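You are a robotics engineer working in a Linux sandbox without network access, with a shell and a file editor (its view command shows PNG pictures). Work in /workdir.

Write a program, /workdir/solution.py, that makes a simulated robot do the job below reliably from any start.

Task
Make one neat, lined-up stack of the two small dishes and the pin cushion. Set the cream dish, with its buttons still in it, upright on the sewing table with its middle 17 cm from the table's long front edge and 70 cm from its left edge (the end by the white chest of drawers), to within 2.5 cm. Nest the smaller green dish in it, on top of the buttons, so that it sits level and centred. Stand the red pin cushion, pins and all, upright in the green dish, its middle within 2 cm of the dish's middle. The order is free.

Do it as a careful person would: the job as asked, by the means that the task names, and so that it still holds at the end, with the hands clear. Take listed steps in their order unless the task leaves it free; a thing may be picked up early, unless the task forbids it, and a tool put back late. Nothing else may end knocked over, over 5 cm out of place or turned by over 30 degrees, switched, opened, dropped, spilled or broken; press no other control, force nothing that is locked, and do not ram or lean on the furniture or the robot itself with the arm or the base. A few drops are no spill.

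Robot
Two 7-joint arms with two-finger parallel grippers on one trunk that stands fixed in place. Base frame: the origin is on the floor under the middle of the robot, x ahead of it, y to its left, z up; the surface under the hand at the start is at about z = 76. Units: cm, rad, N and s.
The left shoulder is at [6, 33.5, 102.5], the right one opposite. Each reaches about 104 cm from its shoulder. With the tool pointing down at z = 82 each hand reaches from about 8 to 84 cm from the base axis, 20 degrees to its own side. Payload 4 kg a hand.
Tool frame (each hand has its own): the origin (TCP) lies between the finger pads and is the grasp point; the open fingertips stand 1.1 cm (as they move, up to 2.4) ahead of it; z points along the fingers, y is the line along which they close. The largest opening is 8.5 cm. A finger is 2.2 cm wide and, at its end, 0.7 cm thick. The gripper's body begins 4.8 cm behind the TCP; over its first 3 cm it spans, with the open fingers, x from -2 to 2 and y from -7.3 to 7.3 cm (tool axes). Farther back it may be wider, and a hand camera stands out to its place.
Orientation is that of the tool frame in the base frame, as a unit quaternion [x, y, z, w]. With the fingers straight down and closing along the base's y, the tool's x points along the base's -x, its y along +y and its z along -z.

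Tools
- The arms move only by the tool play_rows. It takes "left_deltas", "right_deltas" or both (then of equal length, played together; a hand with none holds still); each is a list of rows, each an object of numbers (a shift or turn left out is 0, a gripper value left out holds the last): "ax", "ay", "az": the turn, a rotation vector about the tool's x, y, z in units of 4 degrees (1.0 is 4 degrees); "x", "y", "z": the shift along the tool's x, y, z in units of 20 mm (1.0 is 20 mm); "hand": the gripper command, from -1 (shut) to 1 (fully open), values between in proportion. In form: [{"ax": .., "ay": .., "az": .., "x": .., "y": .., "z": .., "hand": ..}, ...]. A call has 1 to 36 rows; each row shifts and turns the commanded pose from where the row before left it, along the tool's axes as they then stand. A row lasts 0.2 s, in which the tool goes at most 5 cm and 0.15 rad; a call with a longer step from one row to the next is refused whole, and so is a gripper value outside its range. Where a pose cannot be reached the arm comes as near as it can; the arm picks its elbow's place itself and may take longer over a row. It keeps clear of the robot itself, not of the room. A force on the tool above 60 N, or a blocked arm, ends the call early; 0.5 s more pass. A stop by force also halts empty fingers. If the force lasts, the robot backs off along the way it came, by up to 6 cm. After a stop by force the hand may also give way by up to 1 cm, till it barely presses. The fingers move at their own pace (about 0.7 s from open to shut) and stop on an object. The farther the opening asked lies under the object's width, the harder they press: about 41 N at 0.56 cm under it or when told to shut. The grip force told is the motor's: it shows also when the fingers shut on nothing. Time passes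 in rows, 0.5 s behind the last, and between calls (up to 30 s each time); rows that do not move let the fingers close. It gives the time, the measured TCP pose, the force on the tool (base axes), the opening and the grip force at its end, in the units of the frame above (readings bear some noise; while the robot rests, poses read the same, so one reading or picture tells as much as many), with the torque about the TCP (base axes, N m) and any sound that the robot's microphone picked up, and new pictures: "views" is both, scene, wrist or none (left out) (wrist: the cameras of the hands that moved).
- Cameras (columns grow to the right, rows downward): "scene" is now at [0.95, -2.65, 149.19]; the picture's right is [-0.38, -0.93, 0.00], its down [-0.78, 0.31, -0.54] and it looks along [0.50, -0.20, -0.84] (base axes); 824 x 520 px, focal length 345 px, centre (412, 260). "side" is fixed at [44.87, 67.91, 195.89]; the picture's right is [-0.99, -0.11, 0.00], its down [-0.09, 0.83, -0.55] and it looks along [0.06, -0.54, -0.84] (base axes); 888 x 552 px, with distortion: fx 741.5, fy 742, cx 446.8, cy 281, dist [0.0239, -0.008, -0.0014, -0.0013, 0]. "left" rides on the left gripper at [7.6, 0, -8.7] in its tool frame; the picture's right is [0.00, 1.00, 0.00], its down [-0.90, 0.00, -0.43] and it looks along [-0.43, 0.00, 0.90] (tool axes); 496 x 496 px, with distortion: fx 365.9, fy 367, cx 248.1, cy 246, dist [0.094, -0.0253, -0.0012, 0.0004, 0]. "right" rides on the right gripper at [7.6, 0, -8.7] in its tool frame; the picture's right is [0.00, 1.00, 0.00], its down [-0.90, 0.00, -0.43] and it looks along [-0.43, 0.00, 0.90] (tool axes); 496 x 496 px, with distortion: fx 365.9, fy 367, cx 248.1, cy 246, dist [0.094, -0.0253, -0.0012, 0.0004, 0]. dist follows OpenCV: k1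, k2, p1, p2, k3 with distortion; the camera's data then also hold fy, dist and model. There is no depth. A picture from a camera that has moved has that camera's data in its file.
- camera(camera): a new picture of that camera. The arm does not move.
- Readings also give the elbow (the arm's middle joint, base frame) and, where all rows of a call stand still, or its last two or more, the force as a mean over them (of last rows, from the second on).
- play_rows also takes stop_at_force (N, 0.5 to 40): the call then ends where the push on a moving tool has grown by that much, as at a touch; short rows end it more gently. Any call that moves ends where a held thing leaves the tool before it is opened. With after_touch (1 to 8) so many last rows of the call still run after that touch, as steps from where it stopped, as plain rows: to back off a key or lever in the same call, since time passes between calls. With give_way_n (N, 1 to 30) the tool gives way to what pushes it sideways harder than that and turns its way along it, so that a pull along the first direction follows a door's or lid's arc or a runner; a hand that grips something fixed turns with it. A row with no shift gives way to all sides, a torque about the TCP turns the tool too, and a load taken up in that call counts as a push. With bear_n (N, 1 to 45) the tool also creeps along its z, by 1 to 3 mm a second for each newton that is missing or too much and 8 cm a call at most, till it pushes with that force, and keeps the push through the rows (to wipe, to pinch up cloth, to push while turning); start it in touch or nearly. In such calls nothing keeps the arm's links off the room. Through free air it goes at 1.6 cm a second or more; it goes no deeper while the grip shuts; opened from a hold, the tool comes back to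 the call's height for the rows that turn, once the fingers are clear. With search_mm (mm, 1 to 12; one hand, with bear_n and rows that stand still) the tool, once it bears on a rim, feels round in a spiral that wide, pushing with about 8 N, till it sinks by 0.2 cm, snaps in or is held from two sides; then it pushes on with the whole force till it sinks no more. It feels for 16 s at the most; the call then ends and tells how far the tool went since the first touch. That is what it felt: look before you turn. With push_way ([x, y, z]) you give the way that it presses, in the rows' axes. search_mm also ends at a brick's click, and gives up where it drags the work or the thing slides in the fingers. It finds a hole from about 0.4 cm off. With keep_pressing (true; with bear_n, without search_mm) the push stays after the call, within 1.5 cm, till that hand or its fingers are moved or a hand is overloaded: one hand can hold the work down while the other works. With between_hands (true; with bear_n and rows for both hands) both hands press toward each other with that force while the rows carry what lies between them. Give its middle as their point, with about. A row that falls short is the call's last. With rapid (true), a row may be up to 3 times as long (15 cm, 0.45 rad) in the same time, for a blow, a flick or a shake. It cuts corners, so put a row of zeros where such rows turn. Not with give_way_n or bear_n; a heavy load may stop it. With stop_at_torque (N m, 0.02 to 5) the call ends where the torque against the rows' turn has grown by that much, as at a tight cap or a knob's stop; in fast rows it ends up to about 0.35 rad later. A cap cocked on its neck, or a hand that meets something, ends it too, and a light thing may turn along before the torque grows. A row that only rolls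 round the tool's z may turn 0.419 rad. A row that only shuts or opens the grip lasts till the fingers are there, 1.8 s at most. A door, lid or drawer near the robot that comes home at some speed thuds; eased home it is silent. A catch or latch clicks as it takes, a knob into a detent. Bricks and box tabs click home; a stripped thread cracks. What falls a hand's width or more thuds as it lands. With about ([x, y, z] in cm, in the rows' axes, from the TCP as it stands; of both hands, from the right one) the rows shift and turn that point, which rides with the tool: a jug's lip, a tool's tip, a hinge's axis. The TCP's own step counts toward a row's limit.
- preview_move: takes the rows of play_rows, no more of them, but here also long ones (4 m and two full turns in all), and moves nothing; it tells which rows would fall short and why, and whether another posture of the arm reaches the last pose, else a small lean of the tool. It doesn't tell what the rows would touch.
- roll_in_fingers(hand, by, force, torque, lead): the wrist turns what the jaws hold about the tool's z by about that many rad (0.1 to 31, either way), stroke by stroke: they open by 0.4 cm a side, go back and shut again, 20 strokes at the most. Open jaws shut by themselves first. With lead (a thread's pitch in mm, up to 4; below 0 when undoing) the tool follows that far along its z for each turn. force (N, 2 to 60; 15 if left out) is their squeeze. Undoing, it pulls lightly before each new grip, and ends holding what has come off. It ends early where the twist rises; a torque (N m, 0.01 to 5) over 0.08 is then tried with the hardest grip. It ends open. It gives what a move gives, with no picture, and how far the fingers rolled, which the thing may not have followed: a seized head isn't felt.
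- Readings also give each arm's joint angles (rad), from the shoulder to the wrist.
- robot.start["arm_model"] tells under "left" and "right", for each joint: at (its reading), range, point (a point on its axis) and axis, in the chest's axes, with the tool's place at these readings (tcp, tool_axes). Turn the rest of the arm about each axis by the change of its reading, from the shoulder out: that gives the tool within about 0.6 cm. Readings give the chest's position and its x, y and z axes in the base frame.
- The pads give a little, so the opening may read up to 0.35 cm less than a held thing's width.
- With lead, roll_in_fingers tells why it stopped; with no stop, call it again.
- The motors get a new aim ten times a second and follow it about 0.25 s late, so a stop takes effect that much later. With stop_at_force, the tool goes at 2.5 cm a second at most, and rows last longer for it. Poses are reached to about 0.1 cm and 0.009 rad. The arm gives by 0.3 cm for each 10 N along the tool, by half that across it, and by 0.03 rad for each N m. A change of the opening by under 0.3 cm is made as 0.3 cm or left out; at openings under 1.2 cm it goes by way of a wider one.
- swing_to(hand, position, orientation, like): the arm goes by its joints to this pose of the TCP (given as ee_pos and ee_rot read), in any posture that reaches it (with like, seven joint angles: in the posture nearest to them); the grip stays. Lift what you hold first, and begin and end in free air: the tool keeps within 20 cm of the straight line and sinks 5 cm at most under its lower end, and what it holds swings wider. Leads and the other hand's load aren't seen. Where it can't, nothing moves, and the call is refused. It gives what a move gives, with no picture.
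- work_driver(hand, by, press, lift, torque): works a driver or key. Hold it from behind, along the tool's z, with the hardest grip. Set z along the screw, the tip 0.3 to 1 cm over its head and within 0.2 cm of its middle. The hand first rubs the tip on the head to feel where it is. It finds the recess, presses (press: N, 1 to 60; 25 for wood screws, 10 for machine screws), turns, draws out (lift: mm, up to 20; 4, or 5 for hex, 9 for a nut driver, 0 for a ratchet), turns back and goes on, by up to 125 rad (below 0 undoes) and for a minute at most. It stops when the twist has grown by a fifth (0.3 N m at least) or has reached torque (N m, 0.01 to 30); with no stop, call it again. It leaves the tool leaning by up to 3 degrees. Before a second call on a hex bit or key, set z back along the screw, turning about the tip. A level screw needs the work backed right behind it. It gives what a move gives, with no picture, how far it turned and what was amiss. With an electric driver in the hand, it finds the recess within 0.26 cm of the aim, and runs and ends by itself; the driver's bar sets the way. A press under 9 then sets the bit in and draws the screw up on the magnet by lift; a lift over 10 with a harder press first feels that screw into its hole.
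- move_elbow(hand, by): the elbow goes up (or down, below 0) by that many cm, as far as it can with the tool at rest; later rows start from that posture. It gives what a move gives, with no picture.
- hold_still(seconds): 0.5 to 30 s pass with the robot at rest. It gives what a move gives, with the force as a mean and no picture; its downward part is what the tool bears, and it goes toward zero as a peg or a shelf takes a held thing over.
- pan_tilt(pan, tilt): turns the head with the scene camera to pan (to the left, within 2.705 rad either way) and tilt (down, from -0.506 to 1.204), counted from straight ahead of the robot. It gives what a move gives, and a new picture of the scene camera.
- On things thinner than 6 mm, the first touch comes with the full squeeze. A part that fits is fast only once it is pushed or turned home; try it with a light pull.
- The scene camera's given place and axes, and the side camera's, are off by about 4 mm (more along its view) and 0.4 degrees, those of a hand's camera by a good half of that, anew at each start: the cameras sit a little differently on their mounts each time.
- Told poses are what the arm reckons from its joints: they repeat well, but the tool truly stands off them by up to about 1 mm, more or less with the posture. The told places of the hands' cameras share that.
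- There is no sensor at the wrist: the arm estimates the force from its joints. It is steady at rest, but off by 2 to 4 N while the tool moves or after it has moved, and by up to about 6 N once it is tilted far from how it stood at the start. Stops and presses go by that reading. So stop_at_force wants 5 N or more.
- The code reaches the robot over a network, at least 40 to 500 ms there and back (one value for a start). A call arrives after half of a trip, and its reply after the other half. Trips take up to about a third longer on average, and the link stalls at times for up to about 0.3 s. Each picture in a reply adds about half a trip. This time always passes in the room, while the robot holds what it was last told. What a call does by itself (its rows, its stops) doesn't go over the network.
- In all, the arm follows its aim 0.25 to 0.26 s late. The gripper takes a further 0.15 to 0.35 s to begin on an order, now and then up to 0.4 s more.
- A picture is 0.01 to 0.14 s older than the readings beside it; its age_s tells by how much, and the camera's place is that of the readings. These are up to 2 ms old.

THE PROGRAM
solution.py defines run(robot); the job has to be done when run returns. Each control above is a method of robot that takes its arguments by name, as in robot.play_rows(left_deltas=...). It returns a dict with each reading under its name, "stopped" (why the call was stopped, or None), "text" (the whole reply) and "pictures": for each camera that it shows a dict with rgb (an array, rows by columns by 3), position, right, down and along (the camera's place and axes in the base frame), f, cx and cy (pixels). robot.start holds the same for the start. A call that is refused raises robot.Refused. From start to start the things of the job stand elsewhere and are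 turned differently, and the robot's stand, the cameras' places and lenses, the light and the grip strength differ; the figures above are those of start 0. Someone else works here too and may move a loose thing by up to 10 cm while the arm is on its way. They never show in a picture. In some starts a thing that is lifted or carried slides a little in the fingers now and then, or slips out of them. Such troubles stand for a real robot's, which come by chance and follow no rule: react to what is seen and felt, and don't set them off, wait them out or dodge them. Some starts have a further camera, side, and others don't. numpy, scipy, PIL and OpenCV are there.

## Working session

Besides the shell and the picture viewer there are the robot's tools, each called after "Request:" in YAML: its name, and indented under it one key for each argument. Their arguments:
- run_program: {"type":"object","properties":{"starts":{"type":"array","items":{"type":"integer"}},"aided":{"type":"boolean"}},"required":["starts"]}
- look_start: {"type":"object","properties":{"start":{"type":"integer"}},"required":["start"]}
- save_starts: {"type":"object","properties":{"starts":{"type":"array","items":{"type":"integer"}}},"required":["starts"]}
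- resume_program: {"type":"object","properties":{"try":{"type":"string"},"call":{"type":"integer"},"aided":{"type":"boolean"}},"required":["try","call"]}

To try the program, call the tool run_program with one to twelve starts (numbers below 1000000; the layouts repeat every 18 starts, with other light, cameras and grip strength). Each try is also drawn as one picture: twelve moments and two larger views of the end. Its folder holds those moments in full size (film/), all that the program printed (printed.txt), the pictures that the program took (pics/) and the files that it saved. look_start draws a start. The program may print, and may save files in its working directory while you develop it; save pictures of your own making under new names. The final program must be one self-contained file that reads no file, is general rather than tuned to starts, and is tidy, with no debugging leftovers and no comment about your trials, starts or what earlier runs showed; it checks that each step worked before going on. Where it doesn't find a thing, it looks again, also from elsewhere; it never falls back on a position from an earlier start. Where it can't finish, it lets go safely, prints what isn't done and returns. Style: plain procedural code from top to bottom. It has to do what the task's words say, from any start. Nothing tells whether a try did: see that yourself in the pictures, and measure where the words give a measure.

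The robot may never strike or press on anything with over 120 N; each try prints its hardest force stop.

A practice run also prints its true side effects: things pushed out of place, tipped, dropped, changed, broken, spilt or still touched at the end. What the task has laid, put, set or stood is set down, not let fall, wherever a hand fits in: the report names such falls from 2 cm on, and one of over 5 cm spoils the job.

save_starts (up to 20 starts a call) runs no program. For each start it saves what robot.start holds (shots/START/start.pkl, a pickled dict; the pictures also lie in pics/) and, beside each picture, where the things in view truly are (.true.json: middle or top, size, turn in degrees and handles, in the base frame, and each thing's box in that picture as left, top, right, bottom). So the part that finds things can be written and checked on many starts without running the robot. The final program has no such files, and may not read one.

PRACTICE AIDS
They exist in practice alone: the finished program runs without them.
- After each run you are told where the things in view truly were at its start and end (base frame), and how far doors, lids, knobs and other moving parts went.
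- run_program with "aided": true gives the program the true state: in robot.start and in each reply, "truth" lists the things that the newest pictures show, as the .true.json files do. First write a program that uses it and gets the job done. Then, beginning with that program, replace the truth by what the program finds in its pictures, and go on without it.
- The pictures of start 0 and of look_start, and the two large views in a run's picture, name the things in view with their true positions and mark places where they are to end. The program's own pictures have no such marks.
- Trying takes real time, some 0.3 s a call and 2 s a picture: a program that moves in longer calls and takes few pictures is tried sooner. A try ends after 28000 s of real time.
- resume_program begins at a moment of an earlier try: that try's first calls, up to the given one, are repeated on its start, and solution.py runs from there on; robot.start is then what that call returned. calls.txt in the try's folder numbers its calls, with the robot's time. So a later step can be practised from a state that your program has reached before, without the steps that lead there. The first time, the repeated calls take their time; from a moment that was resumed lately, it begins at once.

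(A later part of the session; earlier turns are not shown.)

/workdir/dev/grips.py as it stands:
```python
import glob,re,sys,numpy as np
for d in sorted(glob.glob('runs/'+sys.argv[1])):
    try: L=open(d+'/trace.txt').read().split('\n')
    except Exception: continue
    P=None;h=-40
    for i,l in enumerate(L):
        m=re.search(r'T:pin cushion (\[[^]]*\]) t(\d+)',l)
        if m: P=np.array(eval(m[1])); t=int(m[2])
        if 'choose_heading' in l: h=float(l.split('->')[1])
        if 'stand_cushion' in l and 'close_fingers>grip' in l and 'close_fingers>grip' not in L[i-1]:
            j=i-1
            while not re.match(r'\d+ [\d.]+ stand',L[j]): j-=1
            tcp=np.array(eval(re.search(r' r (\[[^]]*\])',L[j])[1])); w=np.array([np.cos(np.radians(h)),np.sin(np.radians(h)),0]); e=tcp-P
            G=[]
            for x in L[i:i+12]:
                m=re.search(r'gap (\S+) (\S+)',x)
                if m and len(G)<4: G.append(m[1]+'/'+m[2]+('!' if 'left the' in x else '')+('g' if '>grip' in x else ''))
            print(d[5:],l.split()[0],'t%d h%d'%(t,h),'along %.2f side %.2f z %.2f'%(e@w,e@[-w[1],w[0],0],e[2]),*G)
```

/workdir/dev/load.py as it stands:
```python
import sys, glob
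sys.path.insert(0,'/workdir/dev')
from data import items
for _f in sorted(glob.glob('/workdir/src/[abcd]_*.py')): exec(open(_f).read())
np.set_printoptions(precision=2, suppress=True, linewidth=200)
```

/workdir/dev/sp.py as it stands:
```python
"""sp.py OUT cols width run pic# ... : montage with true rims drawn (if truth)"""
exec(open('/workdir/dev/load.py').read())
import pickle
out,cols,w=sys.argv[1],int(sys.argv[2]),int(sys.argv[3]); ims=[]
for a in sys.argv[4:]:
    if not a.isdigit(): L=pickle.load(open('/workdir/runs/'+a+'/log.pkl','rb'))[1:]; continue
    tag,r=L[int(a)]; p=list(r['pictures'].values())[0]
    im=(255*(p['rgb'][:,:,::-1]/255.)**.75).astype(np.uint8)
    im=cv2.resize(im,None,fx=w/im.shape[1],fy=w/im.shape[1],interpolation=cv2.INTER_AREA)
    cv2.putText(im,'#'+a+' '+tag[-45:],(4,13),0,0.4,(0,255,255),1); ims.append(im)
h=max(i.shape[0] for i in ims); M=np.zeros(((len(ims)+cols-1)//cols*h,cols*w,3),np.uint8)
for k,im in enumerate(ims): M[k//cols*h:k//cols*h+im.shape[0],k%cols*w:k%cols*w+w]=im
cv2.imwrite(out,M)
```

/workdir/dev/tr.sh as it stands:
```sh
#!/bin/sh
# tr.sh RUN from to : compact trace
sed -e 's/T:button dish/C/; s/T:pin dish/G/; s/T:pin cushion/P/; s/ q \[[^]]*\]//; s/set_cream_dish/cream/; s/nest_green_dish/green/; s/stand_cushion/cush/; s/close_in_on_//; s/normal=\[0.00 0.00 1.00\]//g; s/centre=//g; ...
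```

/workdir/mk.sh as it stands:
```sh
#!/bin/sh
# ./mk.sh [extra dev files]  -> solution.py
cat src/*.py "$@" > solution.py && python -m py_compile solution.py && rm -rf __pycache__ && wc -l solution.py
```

Request:
run_program:
  starts: [0,5,20,21]
  aided: true

```text
start 0: the program ran to its end; ended at 204 s after 143 calls; force stops 0; side effects: none; picture: runs/015_start0/film.png
truly, at the start (base frame, cm): button dish middle [76.0, 19.0, 77.8], turned -90.0 degrees; sewing table top [33.5, -40.0, 76.0], turned -90.0 degrees; pin dish middle [67.9, -17.4, 77.1], turned 172.0 degrees; pin cushion middle [81.4, -23.5, 78.3], turned -90.0 degrees; jersey swatch middle [54.0, 14.4, 76.0], its own corners [[47.5, 18.5, 76.0], [47.9, 10.0, 76.0], [60.4, 10.3, 76.0], [60.0, 18.8, 76.0]], 100% lying open; fabric offcut middle [54.5, 22.2, 76.1], its own corners [[49.7, 23.2, 76.1], [50.1, 20.8, 76.1], [59.3, 21.3, 76.1], [58.8, 23.8, 76.1]], 100% lying open; fabric offcut middle [54.4, 26.1, 76.1], its own corners [[50.0, 28.3, 76.1], [49.8, 25.8, 76.1], [58.8, 24.0, 76.1], [59.0, 26.5, 76.1]], 100% lying open; tailors chalk middle [65.3, 13.5, 76.3], turned -90.0 degrees; tailors chalk middle [65.3, 19.6, 76.3], turned -60.0 degrees; woven swatch middle [54.5, 3.4, 76.1], its own corners [[48.6, 8.3, 76.1], [47.9, -0.1, 76.1], [60.3, -1.5, 76.1], [61.0, 6.9, 76.1]], 100% lying open; tweezers middle [63.8, -2.0, 76.4], turned -90.0 degrees; needle air button middle [69.6, -34.0, 98.3], slid to -0.0 (shut 0.0, open 0.3); tweezer leg middle [63.2, -1.2, 76.4], turned to -0.0 degrees (shut 0.0, open 5.0); lint brush middle [67.1, 1.8, 76.5], turned -85.0 degrees; button middle [73.8, 18.3, 76.9], turned 110.0 degrees; button middle [74.6, 20.9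, 76.9], turned 60.0 degrees
truly, at the end (base frame, cm): button dish middle [37.9, -0.1, 77.8], turned -164.0 degrees; sewing table top [33.5, -40.0, 76.0], turned -90.0 degrees; pin dish middle [37.6, -0.2, 78.2], turned -87.0 degrees; pin cushion middle [37.4, 0.2, 80.0], turned 40.0 degrees; green tension dial middle [69.0, -49.9, 102.6], turned to -0.0 degrees (shut -60.0, open 60.0); yellow tension dial middle [69.0, -52.5, 102.6], turned to -0.0 degrees (shut -60.0, open 60.0); red tension dial middle [69.0, -47.2, 102.6], turned to -0.0 degrees (shut -60.0, open 60.0); blue tension dial middle [69.0, -55.1, 102.6], turned to -0.0 degrees (shut -60.0, open 60.0); pedal middle [54.2, -70.0, 79.7], turned to -0.0 degrees (shut 0.0, open 12.0); front cover middle [61.7, -53.0, 78.6], turned to 90.0 degrees (shut 0.0, open 90.0)
truly, parts that move: needle air button slides from 0 (shut) to 3 (open) mm: -0 at the start, -0 to -0 on the way, -0 at the end; tweezer leg turns from 0 (shut) to 5 (open) degrees: -0 at the start, -0 to -0 on the way, -0 at the end; foot pressure dial turns from -60 (shut) to 60 (open) degrees: -0 at the start, -0 to -0 on the way, -0 at the end; red tension dial turns from -60 (shut) to 60 (open) degrees: -0 at the start, -0 to -0 on the way, -0 at the end; green tension dial turns from -60 (shut) to 60 (open) degrees: -0 at the start, -0 to -0 on the way, -0 at the end; feed dog slides from -3 (shut) to 3 (open) mm: 0 at the start, 0 to 0 on the way, 0 at the end; presser foot slides from -1 (shut) to 5 (open) mm: -0 at the start, -0 to -0 on the way, -0 at the end; yellow tension dial turns from -60 (shut) to 60 (open) degrees: -0 at the start, -0 to -0 on the way, -0 at the end
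Done: the cream dish is 0.3 cm from its place, the green dish 0.3 cm and the cushion 0.6 cm off centre.

start 5: the program ran to its end; ended at 235 s after 139 calls; force stops 0; side effects: none; picture: runs/015_start5/film.png
truly, at the start (base frame, cm): button dish middle [86.0, 19.0, 77.8], turned -90.0 degrees; sewing table top [43.5, -40.0, 76.0], turned -90.0 degrees; pin dish middle [77.6, -17.0, 77.1], turned 57.0 degrees; pin cushion middle [91.4, -23.5, 78.3], turned -90.0 degrees; woven swatch middle [64.0, -8.1, 76.1], its own corners [[57.4, -4.1, 76.1], [58.0, -12.6, 76.1], [70.5, -12.0, 76.1], [69.9, -3.6, 76.1]], 100% lying open; woven swatch middle [64.5, 3.4, 76.1], its own corners [[58.6, 8.3, 76.1], [57.9, -0.1, 76.1], [70.3, -1.5, 76.1], [71.0, 6.9, 76.1]], 100% lying open
truly, at the end (base frame, cm): button dish middle [48.6, 0.4, 77.8], turned -168.0 degrees; sewing table top [43.5, -40.0, 76.0], turned -90.0 degrees; pin dish middle [48.4, 0.2, 78.2], turned 158.0 degrees; pin cushion middle [48.3, 0.8, 80.0], turned 37.0 degrees
truly, parts that move: tweezer leg turns from 0 (shut) to 5 (open) degrees: -0 at the start, -0 to -0 on the way, -0 at the end; needle air button slides from 0 (shut) to 3 (open) mm: -0 at the start, -0 to -0 on the way, -0 at the end; foot pressure dial turns from -60 (shut) to 60 (open) degrees: -0 at the start, -0 to -0 on the way, -0 at the end
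Done: the cream dish is 0.8 cm from its place, the green dish 0.1 cm and the cushion 0.6 cm off centre.

start 20: the program ran to its end; ended at 212 s after 139 calls; force stops 0; side effects: none; picture: runs/015_start20/film.png
truly, at the start (base frame, cm): button dish middle [86.0, 14.0, 77.8], turned -90.0 degrees; sewing table top [43.5, -45.0, 76.0], turned -90.0 degrees; pin dish middle [78.3, -20.8, 77.1], turned 97.0 degrees; pin cushion middle [91.4, -28.5, 78.3], turned -90.0 degrees; fabric offcut middle [64.5, 17.2, 76.1], its own corners [[59.7, 18.2, 76.1], [60.1, 15.8, 76.1], [69.3, 16.3, 76.1], [68.8, 18.8, 76.1]], 100% lying open; fabric offcut middle [64.4, 21.1, 76.1], its own corners [[60.0, 23.3, 76.1], [59.8, 20.8, 76.1], [68.8, 19.0, 76.1], [69.0, 21.5, 76.1]], 100% lying open; jersey swatch middle [64.0, 9.4, 76.0], its own corners [[57.5, 13.5, 76.0], [57.9, 5.0, 76.0], [70.4, 5.3, 76.0], [70.0, 13.8, 76.0]], 100% lying open; woven swatch middle [64.0, -13.1, 76.1], its own corners [[57.4, -9.1, 76.1], [58.0, -17.6, 76.1], [70.5, -17.0, 76.1], [69.9, -8.6, 76.1]], 100% lying open; woven swatch middle [64.5, -1.6, 76.1], its own corners [[58.6, 3.3, 76.1], [57.9, -5.1, 76.1], [70.3, -6.5, 76.1], [71.0, 1.9, 76.1]], 100% lying open
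truly, at the end (base frame, cm): button dish middle [48.1, -5.1, 77.8], turned -168.0 degrees; sewing table top [43.5, -45.0, 76.0], turned -90.0 degrees; pin dish middle [47.9, -5.1, 78.2], turned -158.0 degrees; pin cushion middle [47.5, -4.8, 80.0], turned 42.0 degrees
truly, parts that move: tweezer leg turns from 0 (shut) to 5 (open) degrees: -0 at the start, -0 to -0 on the way, -0 at the end; needle air button slides from 0 (shut) to 3 (open) mm: -0 at the start, -0 to -0 on the way, -0 at the end; foot pressure dial turns from -60 (shut) to 60 (open) degrees: -0 at the start, -0 to -0 on the way, -0 at the end
Done: the cream dish is 0.4 cm from its place, the green dish 0.2 cm and the cushion 0.4 cm off centre.

start 21: the program ran to its end; ended at 265 s after 141 calls; force stops 0; side effects: none; picture: runs/015_start21/film.png
truly, at the start (base frame, cm): button dish middle [86.0, 14.0, 77.8], turned -90.0 degrees; sewing table top [43.5, -45.0, 76.0], turned -90.0 degrees; pin dish middle [79.0, -24.0, 77.1], turned 155.0 degrees; pin cushion middle [91.4, -28.5, 78.3], turned -90.0 degrees; fabric offcut middle [64.5, 17.2, 76.1], its own corners [[59.7, 18.2, 76.1], [60.1, 15.8, 76.1], [69.3, 16.3, 76.1], [68.8, 18.8, 76.1]], 100% lying open; fabric offcut middle [64.4, 21.1, 76.1], its own corners [[60.0, 23.3, 76.1], [59.8, 20.8, 76.1], [68.8, 19.0, 76.1], [69.0, 21.5, 76.1]], 100% lying open; jersey swatch middle [64.0, 9.4, 76.0], its own corners [[57.5, 13.5, 76.0], [57.9, 5.0, 76.0], [70.4, 5.3, 76.0], [70.0, 13.8, 76.0]], 100% lying open; woven swatch middle [64.5, -1.6, 76.1], its own corners [[58.6, 3.3, 76.1], [57.9, -5.1, 76.1], [70.3, -6.5, 76.1], [71.0, 1.9, 76.1]], 100% lying open; tailors chalk middle [75.2, 14.6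, 76.3], turned -60.0 degrees; tailors chalk middle [75.3, 8.5, 76.3], turned -90.0 degrees; needle air button middle [79.6, -39.0, 98.3], slid to -0.0 (shut 0.0, open 0.3); woven swatch middle [64.0, -13.1, 76.1], its own corners [[57.4, -9.1, 76.1], [58.0, -17.6, 76.1], [70.5, -17.0, 76.1], [69.9, -8.6, 76.1]], 100% lying open; foot pressure dial middle [85.8, -34.3, 101.8], turned to -0.0 degrees (shut -60.0, open 60.0); tweezers middle [73.8, -7.0, 76.4], turned -90.0 degrees; tweezer leg middle [73.2, -6.2, 76.4], turned to -0.0 degrees (shut 0.0, open 5.0); button middle [83.8, 13.3, 76.9], turned 110.0 degrees
truly, at the end (base frame, cm): button dish middle [48.1, -4.9, 77.8], turned -162.0 degrees; sewing table top [43.5, -45.0, 76.0], turned -90.0 degrees; pin dish middle [48.1, -5.2, 78.2], turned -107.0 degrees; pin cushion middle [47.9, -4.7, 80.0], turned 39.0 degrees
truly, parts that move: needle air button slides from 0 (shut) to 3 (open) mm: -0 at the start, -0 to -0 on the way, -0 at the end; foot pressure dial turns from -60 (shut) to 60 (open) degrees: -0 at the start, -0 to -0 on the way, -0 at the end; tweezer leg turns from 0 (shut) to 5 (open) degrees: -0 at the start, -0 to -0 on the way, -0 at the end; red tension dial turns from -60 (shut) to 60 (open) degrees: -0 at the start, -0 to -0 on the way, -0 at the end; needle bar slides from 0 (shut) to 25 (open) mm: 0 at the start, 0 to 0 on the way, 0 at the end; green tension dial turns from -60 (shut) to 60 (open) degrees: -0 at the start, -0 to -0 on the way, -0 at the end; feed dog slides from -3 (shut) to 3 (open) mm: 0 at the start, 0 to 0 on the way, 0 at the end; presser foot slides from -1 (shut) to 5 (open) mm: -0 at the start, -0 to -0 on the way, -0 at the end
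Done: the cream dish is 0.2 cm from its place, the green dish 0.2 cm and the cushion 0.6 cm off centre.
```

```bash
cd /workdir; python dev/dig.py '015_*'; python dev/grips.py '015*'; cp solution.py dev/sol_015.py
```

```text
015_start0 e0.90 e1.00 goal [37.94 0.04] 18>set the c 53>nest the  93>stand the 143>)
015_start20 e0.96 e1.00 goal [47.82 -5.16] 18>set the c 51>nest the  90>stand the 139>)
015_start21 e0.97 e1.00 goal [47.98 -4.95] 19>set the c 54>nest the  93>stand the 141>)
015_start5 e0.97 e1.00 goal [48.48 -0.06] 19>set the c 52>nest the  91>stand the 139>)
015_start0 106 t0 h-40 along -0.55 side 0.06 z 0.46 5.97/25.6g 6.01/21.9 6.01/22.3 6.01/22.4
015_start20 103 t0 h-40 along -0.22 side 0.05 z 0.46 6.16/17.1g 6.12/20.2 6.12/19.3 6.12/19.4
015_start21 106 t0 h-40 along -0.17 side 0.17 z 0.49 6.12/16.4g 6.16/17.0 6.16/16.9 6.16/17.5
015_start5 104 t0 h-40 along -0.10 side -0.20 z 0.41 6.07/17.4g 6.01/20.2 6.01/20.1 6.01/20.0
```

View /workdir/runs/015_start21/film.png

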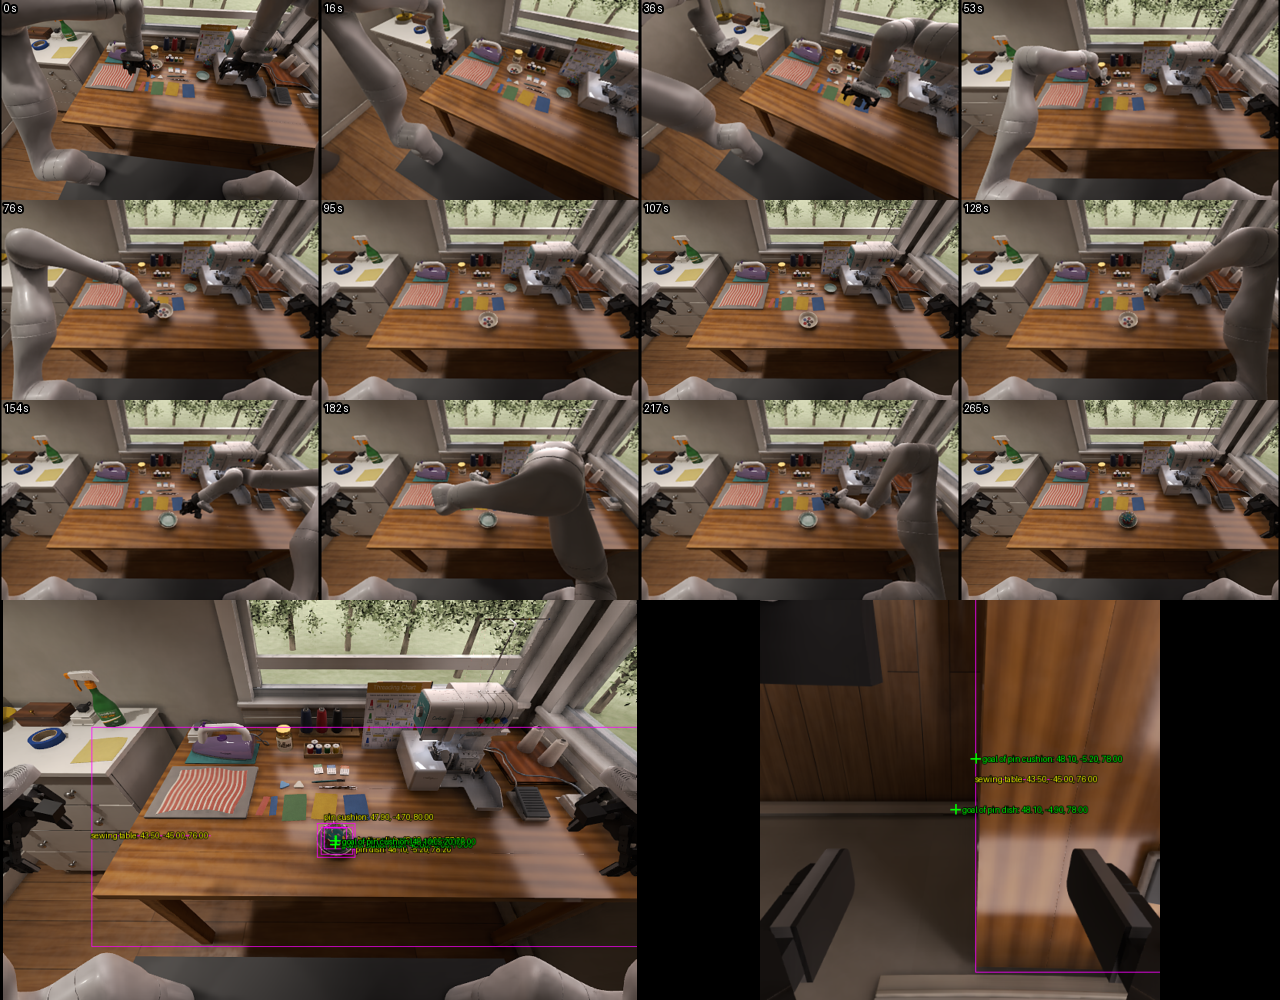

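```bash
cd /workdir; python dev/mkfault.py "{13:[('drop','cushion',60)], 4:[('drop','cushion',38)], 0:[('drop','cushion',9)], 6:[('drop','green',9)]}" && ./mk.sh dev/wrap.py dev/fault.py
```

```text
1129 solution.py
```

Request:
run_program:
  starts: [13,4,0,6]
  aided: true

```text
start 13: the program ran to its end; ended at 240 s after 132 calls; force stops 0; side effects: pin cushion tipped; picture: runs/016_start13/film.png
truly, at the start (base frame, cm): button dish middle [81.0, 24.0, 77.8], turned -90.0 degrees; sewing table top [38.5, -35.0, 76.0], turned -90.0 degrees; pin dish middle [72.6, -11.3, 77.1], turned 1.0 degrees; pin cushion middle [86.4, -18.5, 78.3], turned -90.0 degrees; needle air button middle [74.6, -29.0, 98.3], slid to -0.0 (shut 0.0, open 0.3); jersey swatch middle [59.0, 19.4, 76.0], its own corners [[52.5, 23.5, 76.0], [52.9, 15.0, 76.0], [65.4, 15.3, 76.0], [65.0, 23.8, 76.0]], 100% lying open; fabric offcut middle [59.5, 27.2, 76.1], its own corners [[54.7, 28.2, 76.1], [55.1, 25.8, 76.1], [64.3, 26.3, 76.1], [63.8, 28.8, 76.1]], 100% lying open; fabric offcut middle [59.4, 31.1, 76.1], its own corners [[55.0, 33.3, 76.1], [54.8, 30.8, 76.1], [63.8, 29.0, 76.1], [64.0, 31.5, 76.1]], 100% lying open; red tension dial middle [74.0, -42.2, 102.6], turned to -0.0 degrees (shut -60.0, open 60.0); woven swatch middle [59.5, 8.4, 76.1], its own corners [[53.6, 13.3, 76.1], [52.9, 4.9, 76.1], [65.3, 3.5, 76.1], [66.0, 11.9, 76.1]], 100% lying open; foot pressure dial middle [80.8, -24.3, 101.8], turned to -0.0 degrees (shut -60.0, open 60.0); green tension dial middle [74.0, -44.9, 102.6], turned to -0.0 degrees (shut -60.0, open 60.0); tailors chalk middle [70.3, 24.6, 76.3], turned -60.0 degrees; tailors chalk middle [70.3, 18.5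, 76.3], turned -90.0 degrees; feed dog middle [77.0, -33.5, 86.9], slid to 0.0 (shut -0.3, open 0.3); presser foot middle [78.8, -33.6, 88.7], slid to -0.0 (shut -0.1, open 0.5)
truly, at the end (base frame, cm): button dish middle [43.5, 5.1, 77.8], turned -168.0 degrees; sewing table top [38.5, -35.0, 76.0], turned -90.0 degrees; pin dish middle [43.7, 5.0, 78.2], turned 99.0 degrees; pin cushion middle [83.2, -14.3, 78.7], turned -72.0 degrees; pedal middle [59.2, -65.0, 79.7], turned to -0.0 degrees (shut 0.0, open 12.0)
truly, parts that move: needle air button slides from 0 (shut) to 3 (open) mm: -0 at the start, -0 to -0 on the way, -0 at the end; red tension dial turns from -60 (shut) to 60 (open) degrees: -0 at the start, -0 to -0 on the way, -0 at the end; foot pressure dial turns from -60 (shut) to 60 (open) degrees: -0 at the start, -0 to -0 on the way, -0 at the end; green tension dial turns from -60 (shut) to 60 (open) degrees: -0 at the start, -0 to -0 on the way, -0 at the end; feed dog slides from -3 (shut) to 3 (open) mm: 0 at the start, 0 to 0 on the way, 0 at the end; presser foot slides from -1 (shut) to 5 (open) mm: -0 at the start, -0 to -0 on the way, -0 at the end; yellow tension dial turns from -60 (shut) to 60 (open) degrees: -0 at the start, -0 to -0 on the way, -0 at the end; blue tension dial turns from -60 (shut) to 60 (open) degrees: -0 at the start, -0 to -0 on the way, -0 at the end
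FAULT ('drop', 'cushion', 60) at 49.5
The pin cushion has slid in the fingers; putting it down to take it anew.
Not done: stand the pin cushion (the pin cushion is out of reach).

start 4: the program ran to its end; ended at 222 s after 149 calls; force stops 0; side effects: none; picture: runs/016_start4/film.png
truly, at the start (base frame, cm): button dish middle [76.0, 19.0, 77.8], turned -90.0 degrees; sewing table top [33.5, -40.0, 76.0], turned -90.0 degrees; pin dish middle [67.5, -21.2, 77.1], turned -166.0 degrees; pin cushion middle [81.4, -23.5, 78.3], turned -90.0 degrees; needle air button middle [69.6, -34.0, 98.3], slid to -0.0 (shut 0.0, open 0.3); red tension dial middle [69.0, -47.2, 102.6], turned to -0.0 degrees (shut -60.0, open 60.0); needle bar middle [72.1, -38.8, 92.7], slid to 0.0 (shut 0.0, open 2.5); foot pressure dial middle [75.8, -29.3, 101.8], turned to -0.0 degrees (shut -60.0, open 60.0); green tension dial middle [69.0, -49.9, 102.6], turned to -0.0 degrees (shut -60.0, open 60.0); feed dog middle [72.0, -38.5, 86.9], slid to 0.0 (shut -0.3, open 0.3); presser foot middle [73.8, -38.6, 88.7], slid to -0.0 (shut -0.1, open 0.5); yellow tension dial middle [69.0, -52.5, 102.6], turned to -0.0 degrees (shut -60.0, open 60.0); pink thread middle [76.7, -39.5, 107.5]; woven swatch middle [54.0, -8.1, 76.1], its own corners [[47.4, -4.1, 76.1], [48.0, -12.6, 76.1], [60.5, -12.0, 76.1], [59.9, -3.6, 76.1]], 100% lying open; blue tension dial middle [69.0, -55.1, 102.6], turned to -0.0 degrees (shut -60.0, open 60.0); jersey swatch middle [54.0, 14.4, 76.0], its own corners [[47.5, 18.5, 76.0], [47.9, 10.0, 76.0], [60.4, 10.3, 76.0], [60.0, 18.8, 76.0]], 100% lying open
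truly, at the end (base frame, cm): button dish middle [37.9, -0.2, 77.8], turned -174.0 degrees; sewing table top [33.5, -40.0, 76.0], turned -90.0 degrees; pin dish middle [37.8, -0.2, 78.2], turned -72.0 degrees; pin cushion middle [37.6, -0.7, 80.0], turned 41.0 degrees; green tension dial middle [69.0, -49.9, 102.6], turned to -0.0 degrees (shut -60.0, open 60.0); yellow tension dial middle [69.0, -52.5, 102.6], turned to -0.0 degrees (shut -60.0, open 60.0); red tension dial middle [69.0, -47.2, 102.6], turned to -0.0 degrees (shut -60.0, open 60.0); blue tension dial middle [69.0, -55.1, 102.6], turned to -0.0 degrees (shut -60.0, open 60.0); pedal middle [54.2, -70.0, 79.7], turned to -0.0 degrees (shut 0.0, open 12.0); front cover middle [61.7, -53.0, 78.6], turned to 90.0 degrees (shut 0.0, open 90.0)
truly, parts that move: needle air button slides from 0 (shut) to 3 (open) mm: -0 at the start, -0 to -0 on the way, -0 at the end; red tension dial turns from -60 (shut) to 60 (open) degrees: -0 at the start, -0 to -0 on the way, -0 at the end; needle bar slides from 0 (shut) to 25 (open) mm: 0 at the start, 0 to 0 on the way, 0 at the end; foot pressure dial turns from -60 (shut) to 60 (open) degrees: -0 at the start, -0 to -0 on the way, -0 at the end; green tension dial turns from -60 (shut) to 60 (open) degrees: -0 at the start, -0 to -0 on the way, -0 at the end; feed dog slides from -3 (shut) to 3 (open) mm: 0 at the start, 0 to 0 on the way, 0 at the end; presser foot slides from -1 (shut) to 5 (open) mm: -0 at the start, -0 to -0 on the way, -0 at the end; yellow tension dial turns from -60 (shut) to 60 (open) degrees: -0 at the start, -0 to -0 on the way, -0 at the end
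FAULT ('drop', 'cushion', 38) at 37.5
Done: the cream dish is 0.5 cm from its place, the green dish 0.1 cm and the cushion 0.4 cm off centre.

start 0: the program ran to its end; ended at 269 s after 169 calls; force stops 0; side effects: none; picture: runs/016_start0/film.png
truly, at the start (base frame, cm): button dish middle [76.0, 19.0, 77.8], turned -90.0 degrees; sewing table top [33.5, -40.0, 76.0], turned -90.0 degrees; pin dish middle [67.9, -17.4, 77.1], turned 172.0 degrees; pin cushion middle [81.4, -23.5, 78.3], turned -90.0 degrees; jersey swatch middle [54.0, 14.4, 76.0], its own corners [[47.5, 18.5, 76.0], [47.9, 10.0, 76.0], [60.4, 10.3, 76.0], [60.0, 18.8, 76.0]], 100% lying open; fabric offcut middle [54.5, 22.2, 76.1], its own corners [[49.7, 23.2, 76.1], [50.1, 20.8, 76.1], [59.3, 21.3, 76.1], [58.8, 23.8, 76.1]], 100% lying open; fabric offcut middle [54.4, 26.1, 76.1], its own corners [[50.0, 28.3, 76.1], [49.8, 25.8, 76.1], [58.8, 24.0, 76.1], [59.0, 26.5, 76.1]], 100% lying open; tailors chalk middle [65.3, 13.5, 76.3], turned -90.0 degrees; tailors chalk middle [65.3, 19.6, 76.3], turned -60.0 degrees; woven swatch middle [54.5, 3.4, 76.1], its own corners [[48.6, 8.3, 76.1], [47.9, -0.1, 76.1], [60.3, -1.5, 76.1], [61.0, 6.9, 76.1]], 100% lying open; tweezers middle [63.8, -2.0, 76.4], turned -90.0 degrees; needle air button middle [69.6, -34.0, 98.3], slid to -0.0 (shut 0.0, open 0.3); tweezer leg middle [63.2, -1.2, 76.4], turned to -0.0 degrees (shut 0.0, open 5.0); lint brush middle [67.1, 1.8, 76.5], turned -85.0 degrees; button middle [73.8, 18.3, 76.9], turned 110.0 degrees; button middle [74.6, 20.9, 76.9], turned 60.0 degrees
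truly, at the end (base frame, cm): button dish middle [37.8, -0.1, 77.8], turned -164.0 degrees; sewing table top [33.5, -40.0, 76.0], turned -90.0 degrees; pin dish middle [37.6, -0.4, 78.2], turned -87.0 degrees; pin cushion middle [37.6, -0.5, 80.0], turned 95.0 degrees; green tension dial middle [69.0, -49.9, 102.6], turned to -0.0 degrees (shut -60.0, open 60.0); yellow tension dial middle [69.0, -52.5, 102.6], turned to -0.0 degrees (shut -60.0, open 60.0); red tension dial middle [69.0, -47.2, 102.6], turned to -0.0 degrees (shut -60.0, open 60.0); blue tension dial middle [69.0, -55.1, 102.6], turned to -0.0 degrees (shut -60.0, open 60.0); pedal middle [54.2, -70.0, 79.7], turned to -0.0 degrees (shut 0.0, open 12.0); front cover middle [61.7, -53.0, 78.6], turned to 90.0 degrees (shut 0.0, open 90.0)
truly, parts that move: needle air button slides from 0 (shut) to 3 (open) mm: -0 at the start, -0 to -0 on the way, -0 at the end; tweezer leg turns from 0 (shut) to 5 (open) degrees: -0 at the start, -0 to -0 on the way, -0 at the end; foot pressure dial turns from -60 (shut) to 60 (open) degrees: -0 at the start, -0 to -0 on the way, -0 at the end; red tension dial turns from -60 (shut) to 60 (open) degrees: -0 at the start, -0 to -0 on the way, -0 at the end; green tension dial turns from -60 (shut) to 60 (open) degrees: -0 at the start, -0 to -0 on the way, -0 at the end; feed dog slides from -3 (shut) to 3 (open) mm: 0 at the start, 0 to 0 on the way, 0 at the end; presser foot slides from -1 (shut) to 5 (open) mm: -0 at the start, -0 to -0 on the way, -0 at the end; yellow tension dial turns from -60 (shut) to 60 (open) degrees: -0 at the start, -0 to -0 on the way, -0 at the end
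FAULT ('drop', 'cushion', 9) at 4.8
The pin cushion has slipped out of the fingers.
The pin cushion lay tipped; standing it up.
Done: the cream dish is 0.4 cm from its place, the green dish 0.2 cm and the cushion 0.5 cm off centre.

start 6: the program ran to its end; ended at 306 s after 149 calls; force stops 0; side effects: none; picture: runs/016_start6/film.png
truly, at the start (base frame, cm): button dish middle [85.7, 16.6, 77.8], turned -97.0 degrees; sewing table top [43.5, -45.0, 76.0], turned -90.0 degrees; pin dish middle [79.2, -23.7, 77.1], turned 79.0 degrees; pin cushion middle [91.4, -28.4, 78.3], turned -90.0 degrees; needle air button middle [79.6, -39.0, 98.3], slid to -0.0 (shut 0.0, open 0.3); needle bar middle [82.1, -43.8, 92.7], slid to 0.0 (shut 0.0, open 2.5); woven swatch middle [64.0, -13.1, 76.1], its own corners [[57.4, -9.1, 76.1], [58.0, -17.6, 76.1], [70.5, -17.0, 76.1], [69.9, -8.6, 76.1]], 100% lying open; red tension dial middle [79.1, -52.2, 102.6], turned to -0.0 degrees (shut -60.0, open 60.0); foot pressure dial middle [85.8, -34.3, 101.8], turned to -0.0 degrees (shut -60.0, open 60.0); feed dog middle [82.0, -43.5, 86.9], slid to 0.0 (shut -0.3, open 0.3); green tension dial middle [79.1, -54.8, 102.6], turned to -0.0 degrees (shut -60.0, open 60.0); presser foot middle [83.9, -43.6, 88.7], slid to -0.0 (shut -0.1, open 0.5); yellow tension dial middle [79.1, -57.5, 102.6], turned to -0.0 degrees (shut -60.0, open 60.0); pink thread middle [86.7, -44.5, 107.5]; blue tension dial middle [79.1, -60.1, 102.6], turned to -0.0 degrees (shut -60.0, open 60.0); front cover middle [71.7, -58.0, 78.6], turned to 90.0 degrees (shut 0.0, open 90.0)
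truly, at the end (base frame, cm): button dish middle [48.1, -5.1, 77.8], turned -173.0 degrees; sewing table top [43.5, -45.0, 76.0], turned -90.0 degrees; pin dish middle [48.2, -5.3, 78.2], turned 172.0 degrees; pin cushion middle [48.2, -5.0, 80.0], turned 36.0 degrees
truly, parts that move: needle air button slides from 0 (shut) to 3 (open) mm: -0 at the start, -0 to -0 on the way, -0 at the end; needle bar slides from 0 (shut) to 25 (open) mm: 0 at the start, 0 to 0 on the way, 0 at the end; red tension dial turns from -60 (shut) to 60 (open) degrees: -0 at the start, -0 to -0 on the way, -0 at the end; foot pressure dial turns from -60 (shut) to 60 (open) degrees: -0 at the start, -0 to -0 on the way, -0 at the end; feed dog slides from -3 (shut) to 3 (open) mm: 0 at the start, 0 to 0 on the way, 0 at the end; green tension dial turns from -60 (shut) to 60 (open) degrees: -0 at the start, -0 to -0 on the way, -0 at the end; presser foot slides from -1 (shut) to 5 (open) mm: -0 at the start, -0 to -0 on the way, -0 at the end; yellow tension dial turns from -60 (shut) to 60 (open) degrees: -0 at the start, -0 to -0 on the way, -0 at the end
FAULT ('drop', 'green', 9) at 4.8
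Done: the cream dish is 0.2 cm from its place, the green dish 0.2 cm and the cushion 0.6 cm off centre.
```

```bash
cd /workdir; python dev/dig.py '016_*'; dev/tr.sh 016_start13 100 132 | cut -c1-230
```

```text
016_start0 e0.90 e1.00 goal [37.90 -0.02] 18>set the c 53>nest the  92>stand the 130"T ('drop', 'cushion', 9) at 4.8" 133"pin cushion has slipped out of the finge" 142>stand the 157"pin cushion lay tipped; standing it up." 169>)
016_start13 e0.99 e1.00 goal [43.20 4.92] 18>set the c 52>nest the  94>stand the 109"T ('drop', 'cushion', 60) at 49.5" 113"pin cushion has slid in the fingers; put" 114 STOP(P>take>put_down) 124>stand the 129"done: stand the pin cushion (the pin cus"
016_start4 e0.95 e1.00 goal [38.18 -0.20] 19>set the c 46 STOP(C>put_down) 55>nest the  95>stand the 114"T ('drop', 'cushion', 38) at 37.5" 140 STOP(P>put_down) 149>)
016_start6 e0.97 e1.00 goal [48.01 -5.12] 18>set the c 54>nest the  81"T ('drop', 'green', 9) at 4.8" 98>stand the 149>)
100 167.4 cush>take>cushion r [76.27, -9.54, 85.9] F [-1.4, 0.8, 0.7] gap 8.47 0.0 
101 pic#41 right C [43.5, 5.1, 77.8] t0 G [43.7, 5.0, 78.2] t0 P [86.4, -18.5, 78.3] t0
 locate_cushion -> {[86.70 -18.40 78.25] score=0.55}
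 choose_heading -> -40.00
102 169.3 cush>take>cushion r [80.33, -13.14, 79.8] F [-1.2, -1.2, -0.2] gap 8.47 0.1 
103 pic#42 right C [43.5, 5.1, 77.8] t0 G [43.7, 5.0, 78.2] t0 P [86.4, -18.5, 78.3] t0
 locate_cushion -> {[86.80 -18.40 78.25] score=0.55}
 choose_heading -> -40.00
104 170.9 cush>take>cushion r [81.92, -14.23, 78.9] F [-1.4, -0.8, 1.3] gap 8.47 0.0 
105 174.3 cush>take>cushion r [86.47, -18.09, 78.76] F [-2.1, 0.2, 0.0] gap 8.47 0.0 
106 pic#43 right C [43.5, 5.1, 77.8] t0 G [43.7, 5.0, 78.2] t0 P [86.4, -18.5, 78.3] t0
107 176.8 cush>take>close_fingers>grip r [86.41, -17.99, 78.86] F [-1.9, 1.2, 2.6] gap 6.12 17.6 
108 pic#44 right C [43.5, 5.1, 77.8] t0 G [43.7, 5.0, 78.2] t0 P [86.8, -18.3, 78.3] t0
 close_fingers -> {[-0.28 0.06 0.78] n[0.88 0.00 -0.47]}
109 178.5 cush>take r [86.45, -18.09, 79.89] F [-2.2, -1.6, -1.6] gap 6.16 15.3 
PRINT FAULT ('drop', 'cushion', 60) at 49.5
110 180.5 cush>take>still_held>grip r [86.47, -18.05, 79.87] F [-2.5, -1.2, -0.1] gap 7.68 0.8 
111 181.8 cush>take>still_held r [86.47, -18.14, 79.87] F [-2.6, -1.4, -0.2] gap 7.64 0.1 
112 184.1 cush>take>still_held>grip r [86.42, -18.12, 79.9] F [-2.8, -1.6, 0.0] gap 6.12 13.3 
113 pic#45 right C [43.5, 5.1, 77.8] t0 G [43.7, 5.0, 78.2] t0 P [86.6, -18.2, 78.3] t2
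 measure_slide -> ([-1.50 0.00 0.70], 0.41)
PRINT The pin cushion has slid in the fingers; putting it down to take it anew.
114 185.9 cush>take>put_down r [86.42, -18.11, 79.9] F [-2.9, -1.6, 0.7] gap 6.12 14.5 stopped in row 4 (right hand): the force on the tool changed by as much as was asked; the 
 NOT ARRIVED, wanted [86.42 -18.12 78.76]
115 187.3 cush>take>put_down>let_go>grip r [86.42, -18.12, 79.88] F [-2.4, -1.9, -0.4] gap 7.64 0.1 
116 190.0 cush>take>put_down>let_go>back_off r [82.38, -14.7, 82.73] F [-1.1, -1.1, 0.4] gap 7.64 0.1 
117 191.1 cush>take>put_down>let_go>back_off r [80.35, -13.02, 84.13] F [-0.1, 0.1, 2.8] gap 8.51 0.0 
118 192.7 cush>park>draw_back r [80.38, -13.13, 100.01] F [-1.2, 0.1, -0.2] gap 8.51 0.1 
119 195.4 cush>park>draw_back r [48.04, -12.92, 99.98] F [-0.6, -0.8, -0.8] gap 8.51 0.1 
120 204.1 cush>park>swing r [27.97, -49.99, 107.99] F [0.8, -0.1, -1.0] gap 8.51 0.1 
121 208.6 survey>look_down_at r [38.13, 5.26, 97.89] F [-0.5, -0.3, -0.8] gap 8.51 0.0 
122 pic#46 right C [43.5, 5.1, 77.8] t0 G [43.7, 5.0, 78.2] t0 P [83.2, -14.3, 78.7] t37
 locate_dish -> {[43.30 5.07 80.10] n[-0.01 -0.00 1.00] share=1.00}
 locate_cushion -> None
 see_stack -> ({[43.30 5.07 79.60] share=1.00}, {[43.43 5.03 79.70] n[-0.01 -0.00 1.00] share=1.00}, None)
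123 210.7 survey>park>draw_back r [38.09, 5.37, 99.96] F [-0.7, 1.5, -0.9] gap 8.51 0.1 
124 214.1 survey>park>swing r [27.98, -50.01, 108.04] F [-0.1, -0.2, -0.8] gap 8.51 0.0 
 steps_left -> (stand the pin cushion)
125 pic#47 scene C [43.5, 5.1, 77.8] t0 G [43.7, 5.0, 78.2] t0 P [83.2, -14.3, 78.7] t37
126 pic#48 scene C [43.5, 5.1, 77.8] t0 G [43.7, 5.0, 78.2] t0 P [83.2, -14.3, 78.7] t37
 locate_cushion -> {[83.05 -13.90 78.70] n[-0.10 -0.58 0.81] score=0.43}
 seek -> {[83.05 -13.90 78.25] }
127 225.4 cush>take>cushion>ready_for_cushion>swing r [52.01, -5.98, 102.98] F [-0.7, 0.1, 0.5] gap 8.51 0.0 
128 227.4 cush>take>cushion r [70.42, -3.42, 92.87] F [-0.7, 0.4, 0.5] gap 8.51 0.1 
129 pic#49 right C [43.5, 5.1, 77.8] t0 G [43.7, 5.0, 78.2] t0 P [83.2, -14.3, 78.7] t37
 locate_cushion -> {[83.15 -14.15 78.70] n[-0.29 -0.51 0.81] score=0.58}
PRINT Not done: stand the pin cushion (the pin cushion is out of reach).
130 229.0 give_up>park>draw_back r [70.43, -3.52, 99.95] F [-0.6, -1.4, 0.3] gap 8.51 0.1 
131 231.0 give_up>park>draw_back r [47.96, -3.47, 99.9] F [-0.7, 0.5, 1.4] gap 8.51 0.1 
132 240.3 give_up>park>swing r [27.97, -49.95, 107.98] F [0.3, -0.2, -1.6] gap 8.51 0.1 
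```

```bash
cd /workdir; dev/tr.sh 016_start4 108 143 | cut -c1-200; python dev/sp.py v/a.png 4 330 016_start13 44 45 49 47
```

```text
108 164.3 cush>take>close_fingers>grip r [81.17, -23.37, 78.98] F [0.5, 0.4, 4.6] gap 6.09 19.0 
109 pic#44 right C [37.9, -0.2, 77.8] t0 G [37.8, -0.2, 78.2] t0 P [81.6, -23.7, 78.3] t0
 close_fingers -> {[-0.43 -0.02 0.74] n[0.88 -0.00 -0.47]}
110 165.7 cush>take r [81.17, -23.38, 79.98] F [0.9, -1.1, -0.4] gap 6.15 15.8 
111 pic#45 right C [37.9, -0.2, 77.8] t0 G [37.8, -0.2, 78.2] t0 P [81.6, -23.7, 79.3] t0
 measure_slide -> ([0.00 0.00 0.00], 0.95)
112 168.4 cush>carry r [76.62, -19.54, 80.19] F [2.5, -1.1, 0.4] gap 6.15 15.3 
113 pic#46 right C [37.9, -0.2, 77.8] t0 G [37.8, -0.2, 78.2] t0 P [77.0, -19.9, 79.5] t0
 measure_slide -> ([0.00 0.00 0.00], 0.95)
114 170.3 cush>carry r [71.9, -15.68, 80.2] F [2.7, 0.0, -0.2] gap 6.15 15.7 
PRINT FAULT ('drop', 'cushion', 38) at 37.5
115 171.7 cush>carry>still_held>grip r [71.92, -15.67, 80.18] F [1.9, 1.2, 1.5] gap 7.64 0.0 
116 172.8 cush>carry>still_held r [71.91, -15.68, 80.17] F [2.0, 1.4, 1.8] gap 7.64 0.3 
117 174.4 cush>carry>still_held>grip r [71.88, -15.63, 80.25] F [0.5, 1.7, 3.5] gap 6.24 14.4 
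118 pic#47 right C [37.9, -0.2, 77.8] t0 G [37.8, -0.2, 78.2] t0 P [72.4, -16.1, 78.6] t14
 measure_slide -> ([-0.35 0.00 0.44], 0.56)
 choose_heading -> 87.50
119 176.2 cush>bring_over_stack>bring_over_stack>carry r [71.91, -15.7, 82.02] F [3.3, 0.2, -0.7] gap 6.15 16.2 
120 177.6 cush>bring_over_stack>bring_over_stack>carry r [67.02, -15.16, 82.06] F [1.0, -0.1, 0.0] gap 6.15 16.1 
121 pic#48 right C [37.9, -0.2, 77.8] t0 G [37.8, -0.2, 78.2] t0 P [67.7, -15.4, 80.4] t14
 measure_slide -> ([-0.35 0.00 0.34], 0.53)
122 179.3 cush>bring_over_stack>bring_over_stack>carry r [62.55, -14.85, 82.13] F [1.6, 0.0, -0.4] gap 6.15 15.8 
123 pic#49 right C [37.9, -0.2, 77.8] t0 G [37.8, -0.2, 78.2] t0 P [63.3, -14.7, 80.4] t14
 measure_slide -> ([-0.35 0.00 0.34], 0.53)
124 180.9 cush>bring_over_stack>bring_over_stack>carry r [58.07, -14.49, 82.0] F [0.7, 0.8, -0.7] gap 6.15 15.9 
125 pic#50 right C [37.9, -0.2, 77.8] t0 G [37.8, -0.2, 78.2] t0 P [58.8, -14.1, 80.3] t14
 measure_slide -> ([-0.27 0.00 0.39], 0.52)
126 182.6 cush>bring_over_stack>bring_over_stack>carry r [53.47, -14.25, 81.97] F [1.3, 1.9, -3.1] gap 6.15 16.2 
127 pic#51 right C [37.9, -0.2, 77.8] t0 G [37.8, -0.2, 78.2] t0 P [54.0, -13.7, 80.3] t18
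 measure_slide -> ([-0.35 0.00 0.29], 0.43)
128 184.2 cush>bring_over_stack>bring_over_stack>carry r [49.28, -13.64, 82.05] F [2.3, 1.2, -2.9] gap 6.19 16.4 
129 pic#52 right C [37.9, -0.2, 77.8] t0 G [37.8, -0.2, 78.2] t0 P [49.5, -12.9, 80.4] t18
 measure_slide -> ([-0.35 0.00 0.39], 0.44)
130 185.8 cush>bring_over_stack>bring_over_stack>carry r [44.87, -13.32, 82.1] F [1.9, 1.5, -3.9] gap 6.19 16.5 
131 pic#53 right C [37.9, -0.2, 77.8] t0 G [37.8, -0.2, 78.2] t0 P [44.9, -12.5, 80.4] t18
 measure_slide -> ([-0.35 0.00 0.29], 0.44)
132 pic#54 scene C [37.9, -0.2, 77.8] t0 G [37.8, -0.2, 78.2] t0 P [44.9, -12.5, 80.4] t18
 choose_heading -> 87.50
133 187.6 cush>bring_over_stack>bring_over_stack>carry r [44.92, -13.32, 84.28] F [2.5, 1.3, -3.8] gap 6.19 16.4 
134 189.0 cush>bring_over_stack>bring_over_stack>carry r [42.41, -9.24, 84.2] F [0.8, 0.7, -2.9] gap 6.19 15.9 
135 pic#55 right C [37.9, -0.2, 77.8] t0 G [37.8, -0.2, 78.2] t0 P [42.4, -8.4, 82.5] t18
 measure_slide -> ([-0.35 0.00 0.24], 0.43)
136 190.6 cush>bring_over_stack>bring_over_stack>carry r [40.01, -4.94, 84.16] F [2.7, 1.9, -3.7] gap 6.15 16.1 
137 pic#56 right C [37.9, -0.2, 77.8] t0 G [37.8, -0.2, 78.2] t0 P [40.0, -4.2, 82.4] t18
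 measure_slide -> ([-0.35 0.00 0.29], 0.44)
138 192.2 cush>bring_over_stack>bring_over_stack>carry r [37.56, -0.77, 84.2] F [1.6, 0.2, -4.2] gap 6.15 16.4 
139 pic#57 right C [37.9, -0.2, 77.8] t0 G [37.8, -0.2, 78.2] t0 P [37.5, 0.0, 82.5] t18
 measure_slide -> ([-0.26 0.00 0.24], 0.44)
140 195.2 cush>put_down r [37.55, -0.76, 82.06] F [1.5, 0.7, -0.8] gap 6.19 16.2 stopped in row 10 (right hand): the force on the tool changed by as much as was asked; the
 NOT ARRIVED, wanted [37.56 -0.77 80.58]
141 196.4 cush>put_down>let_go>grip r [37.55, -0.76, 82.07] F [1.6, 0.3, -2.3] gap 7.69 0.1 
142 199.0 cush>put_down>let_go>back_off r [37.33, -6.09, 84.86] F [1.2, 1.8, -4.1] gap 7.69 0.0 
143 200.0 cush>put_down>let_go>back_off r [37.18, -8.76, 86.28] F [1.1, 0.4, -3.7] gap 8.53 0.1 
```

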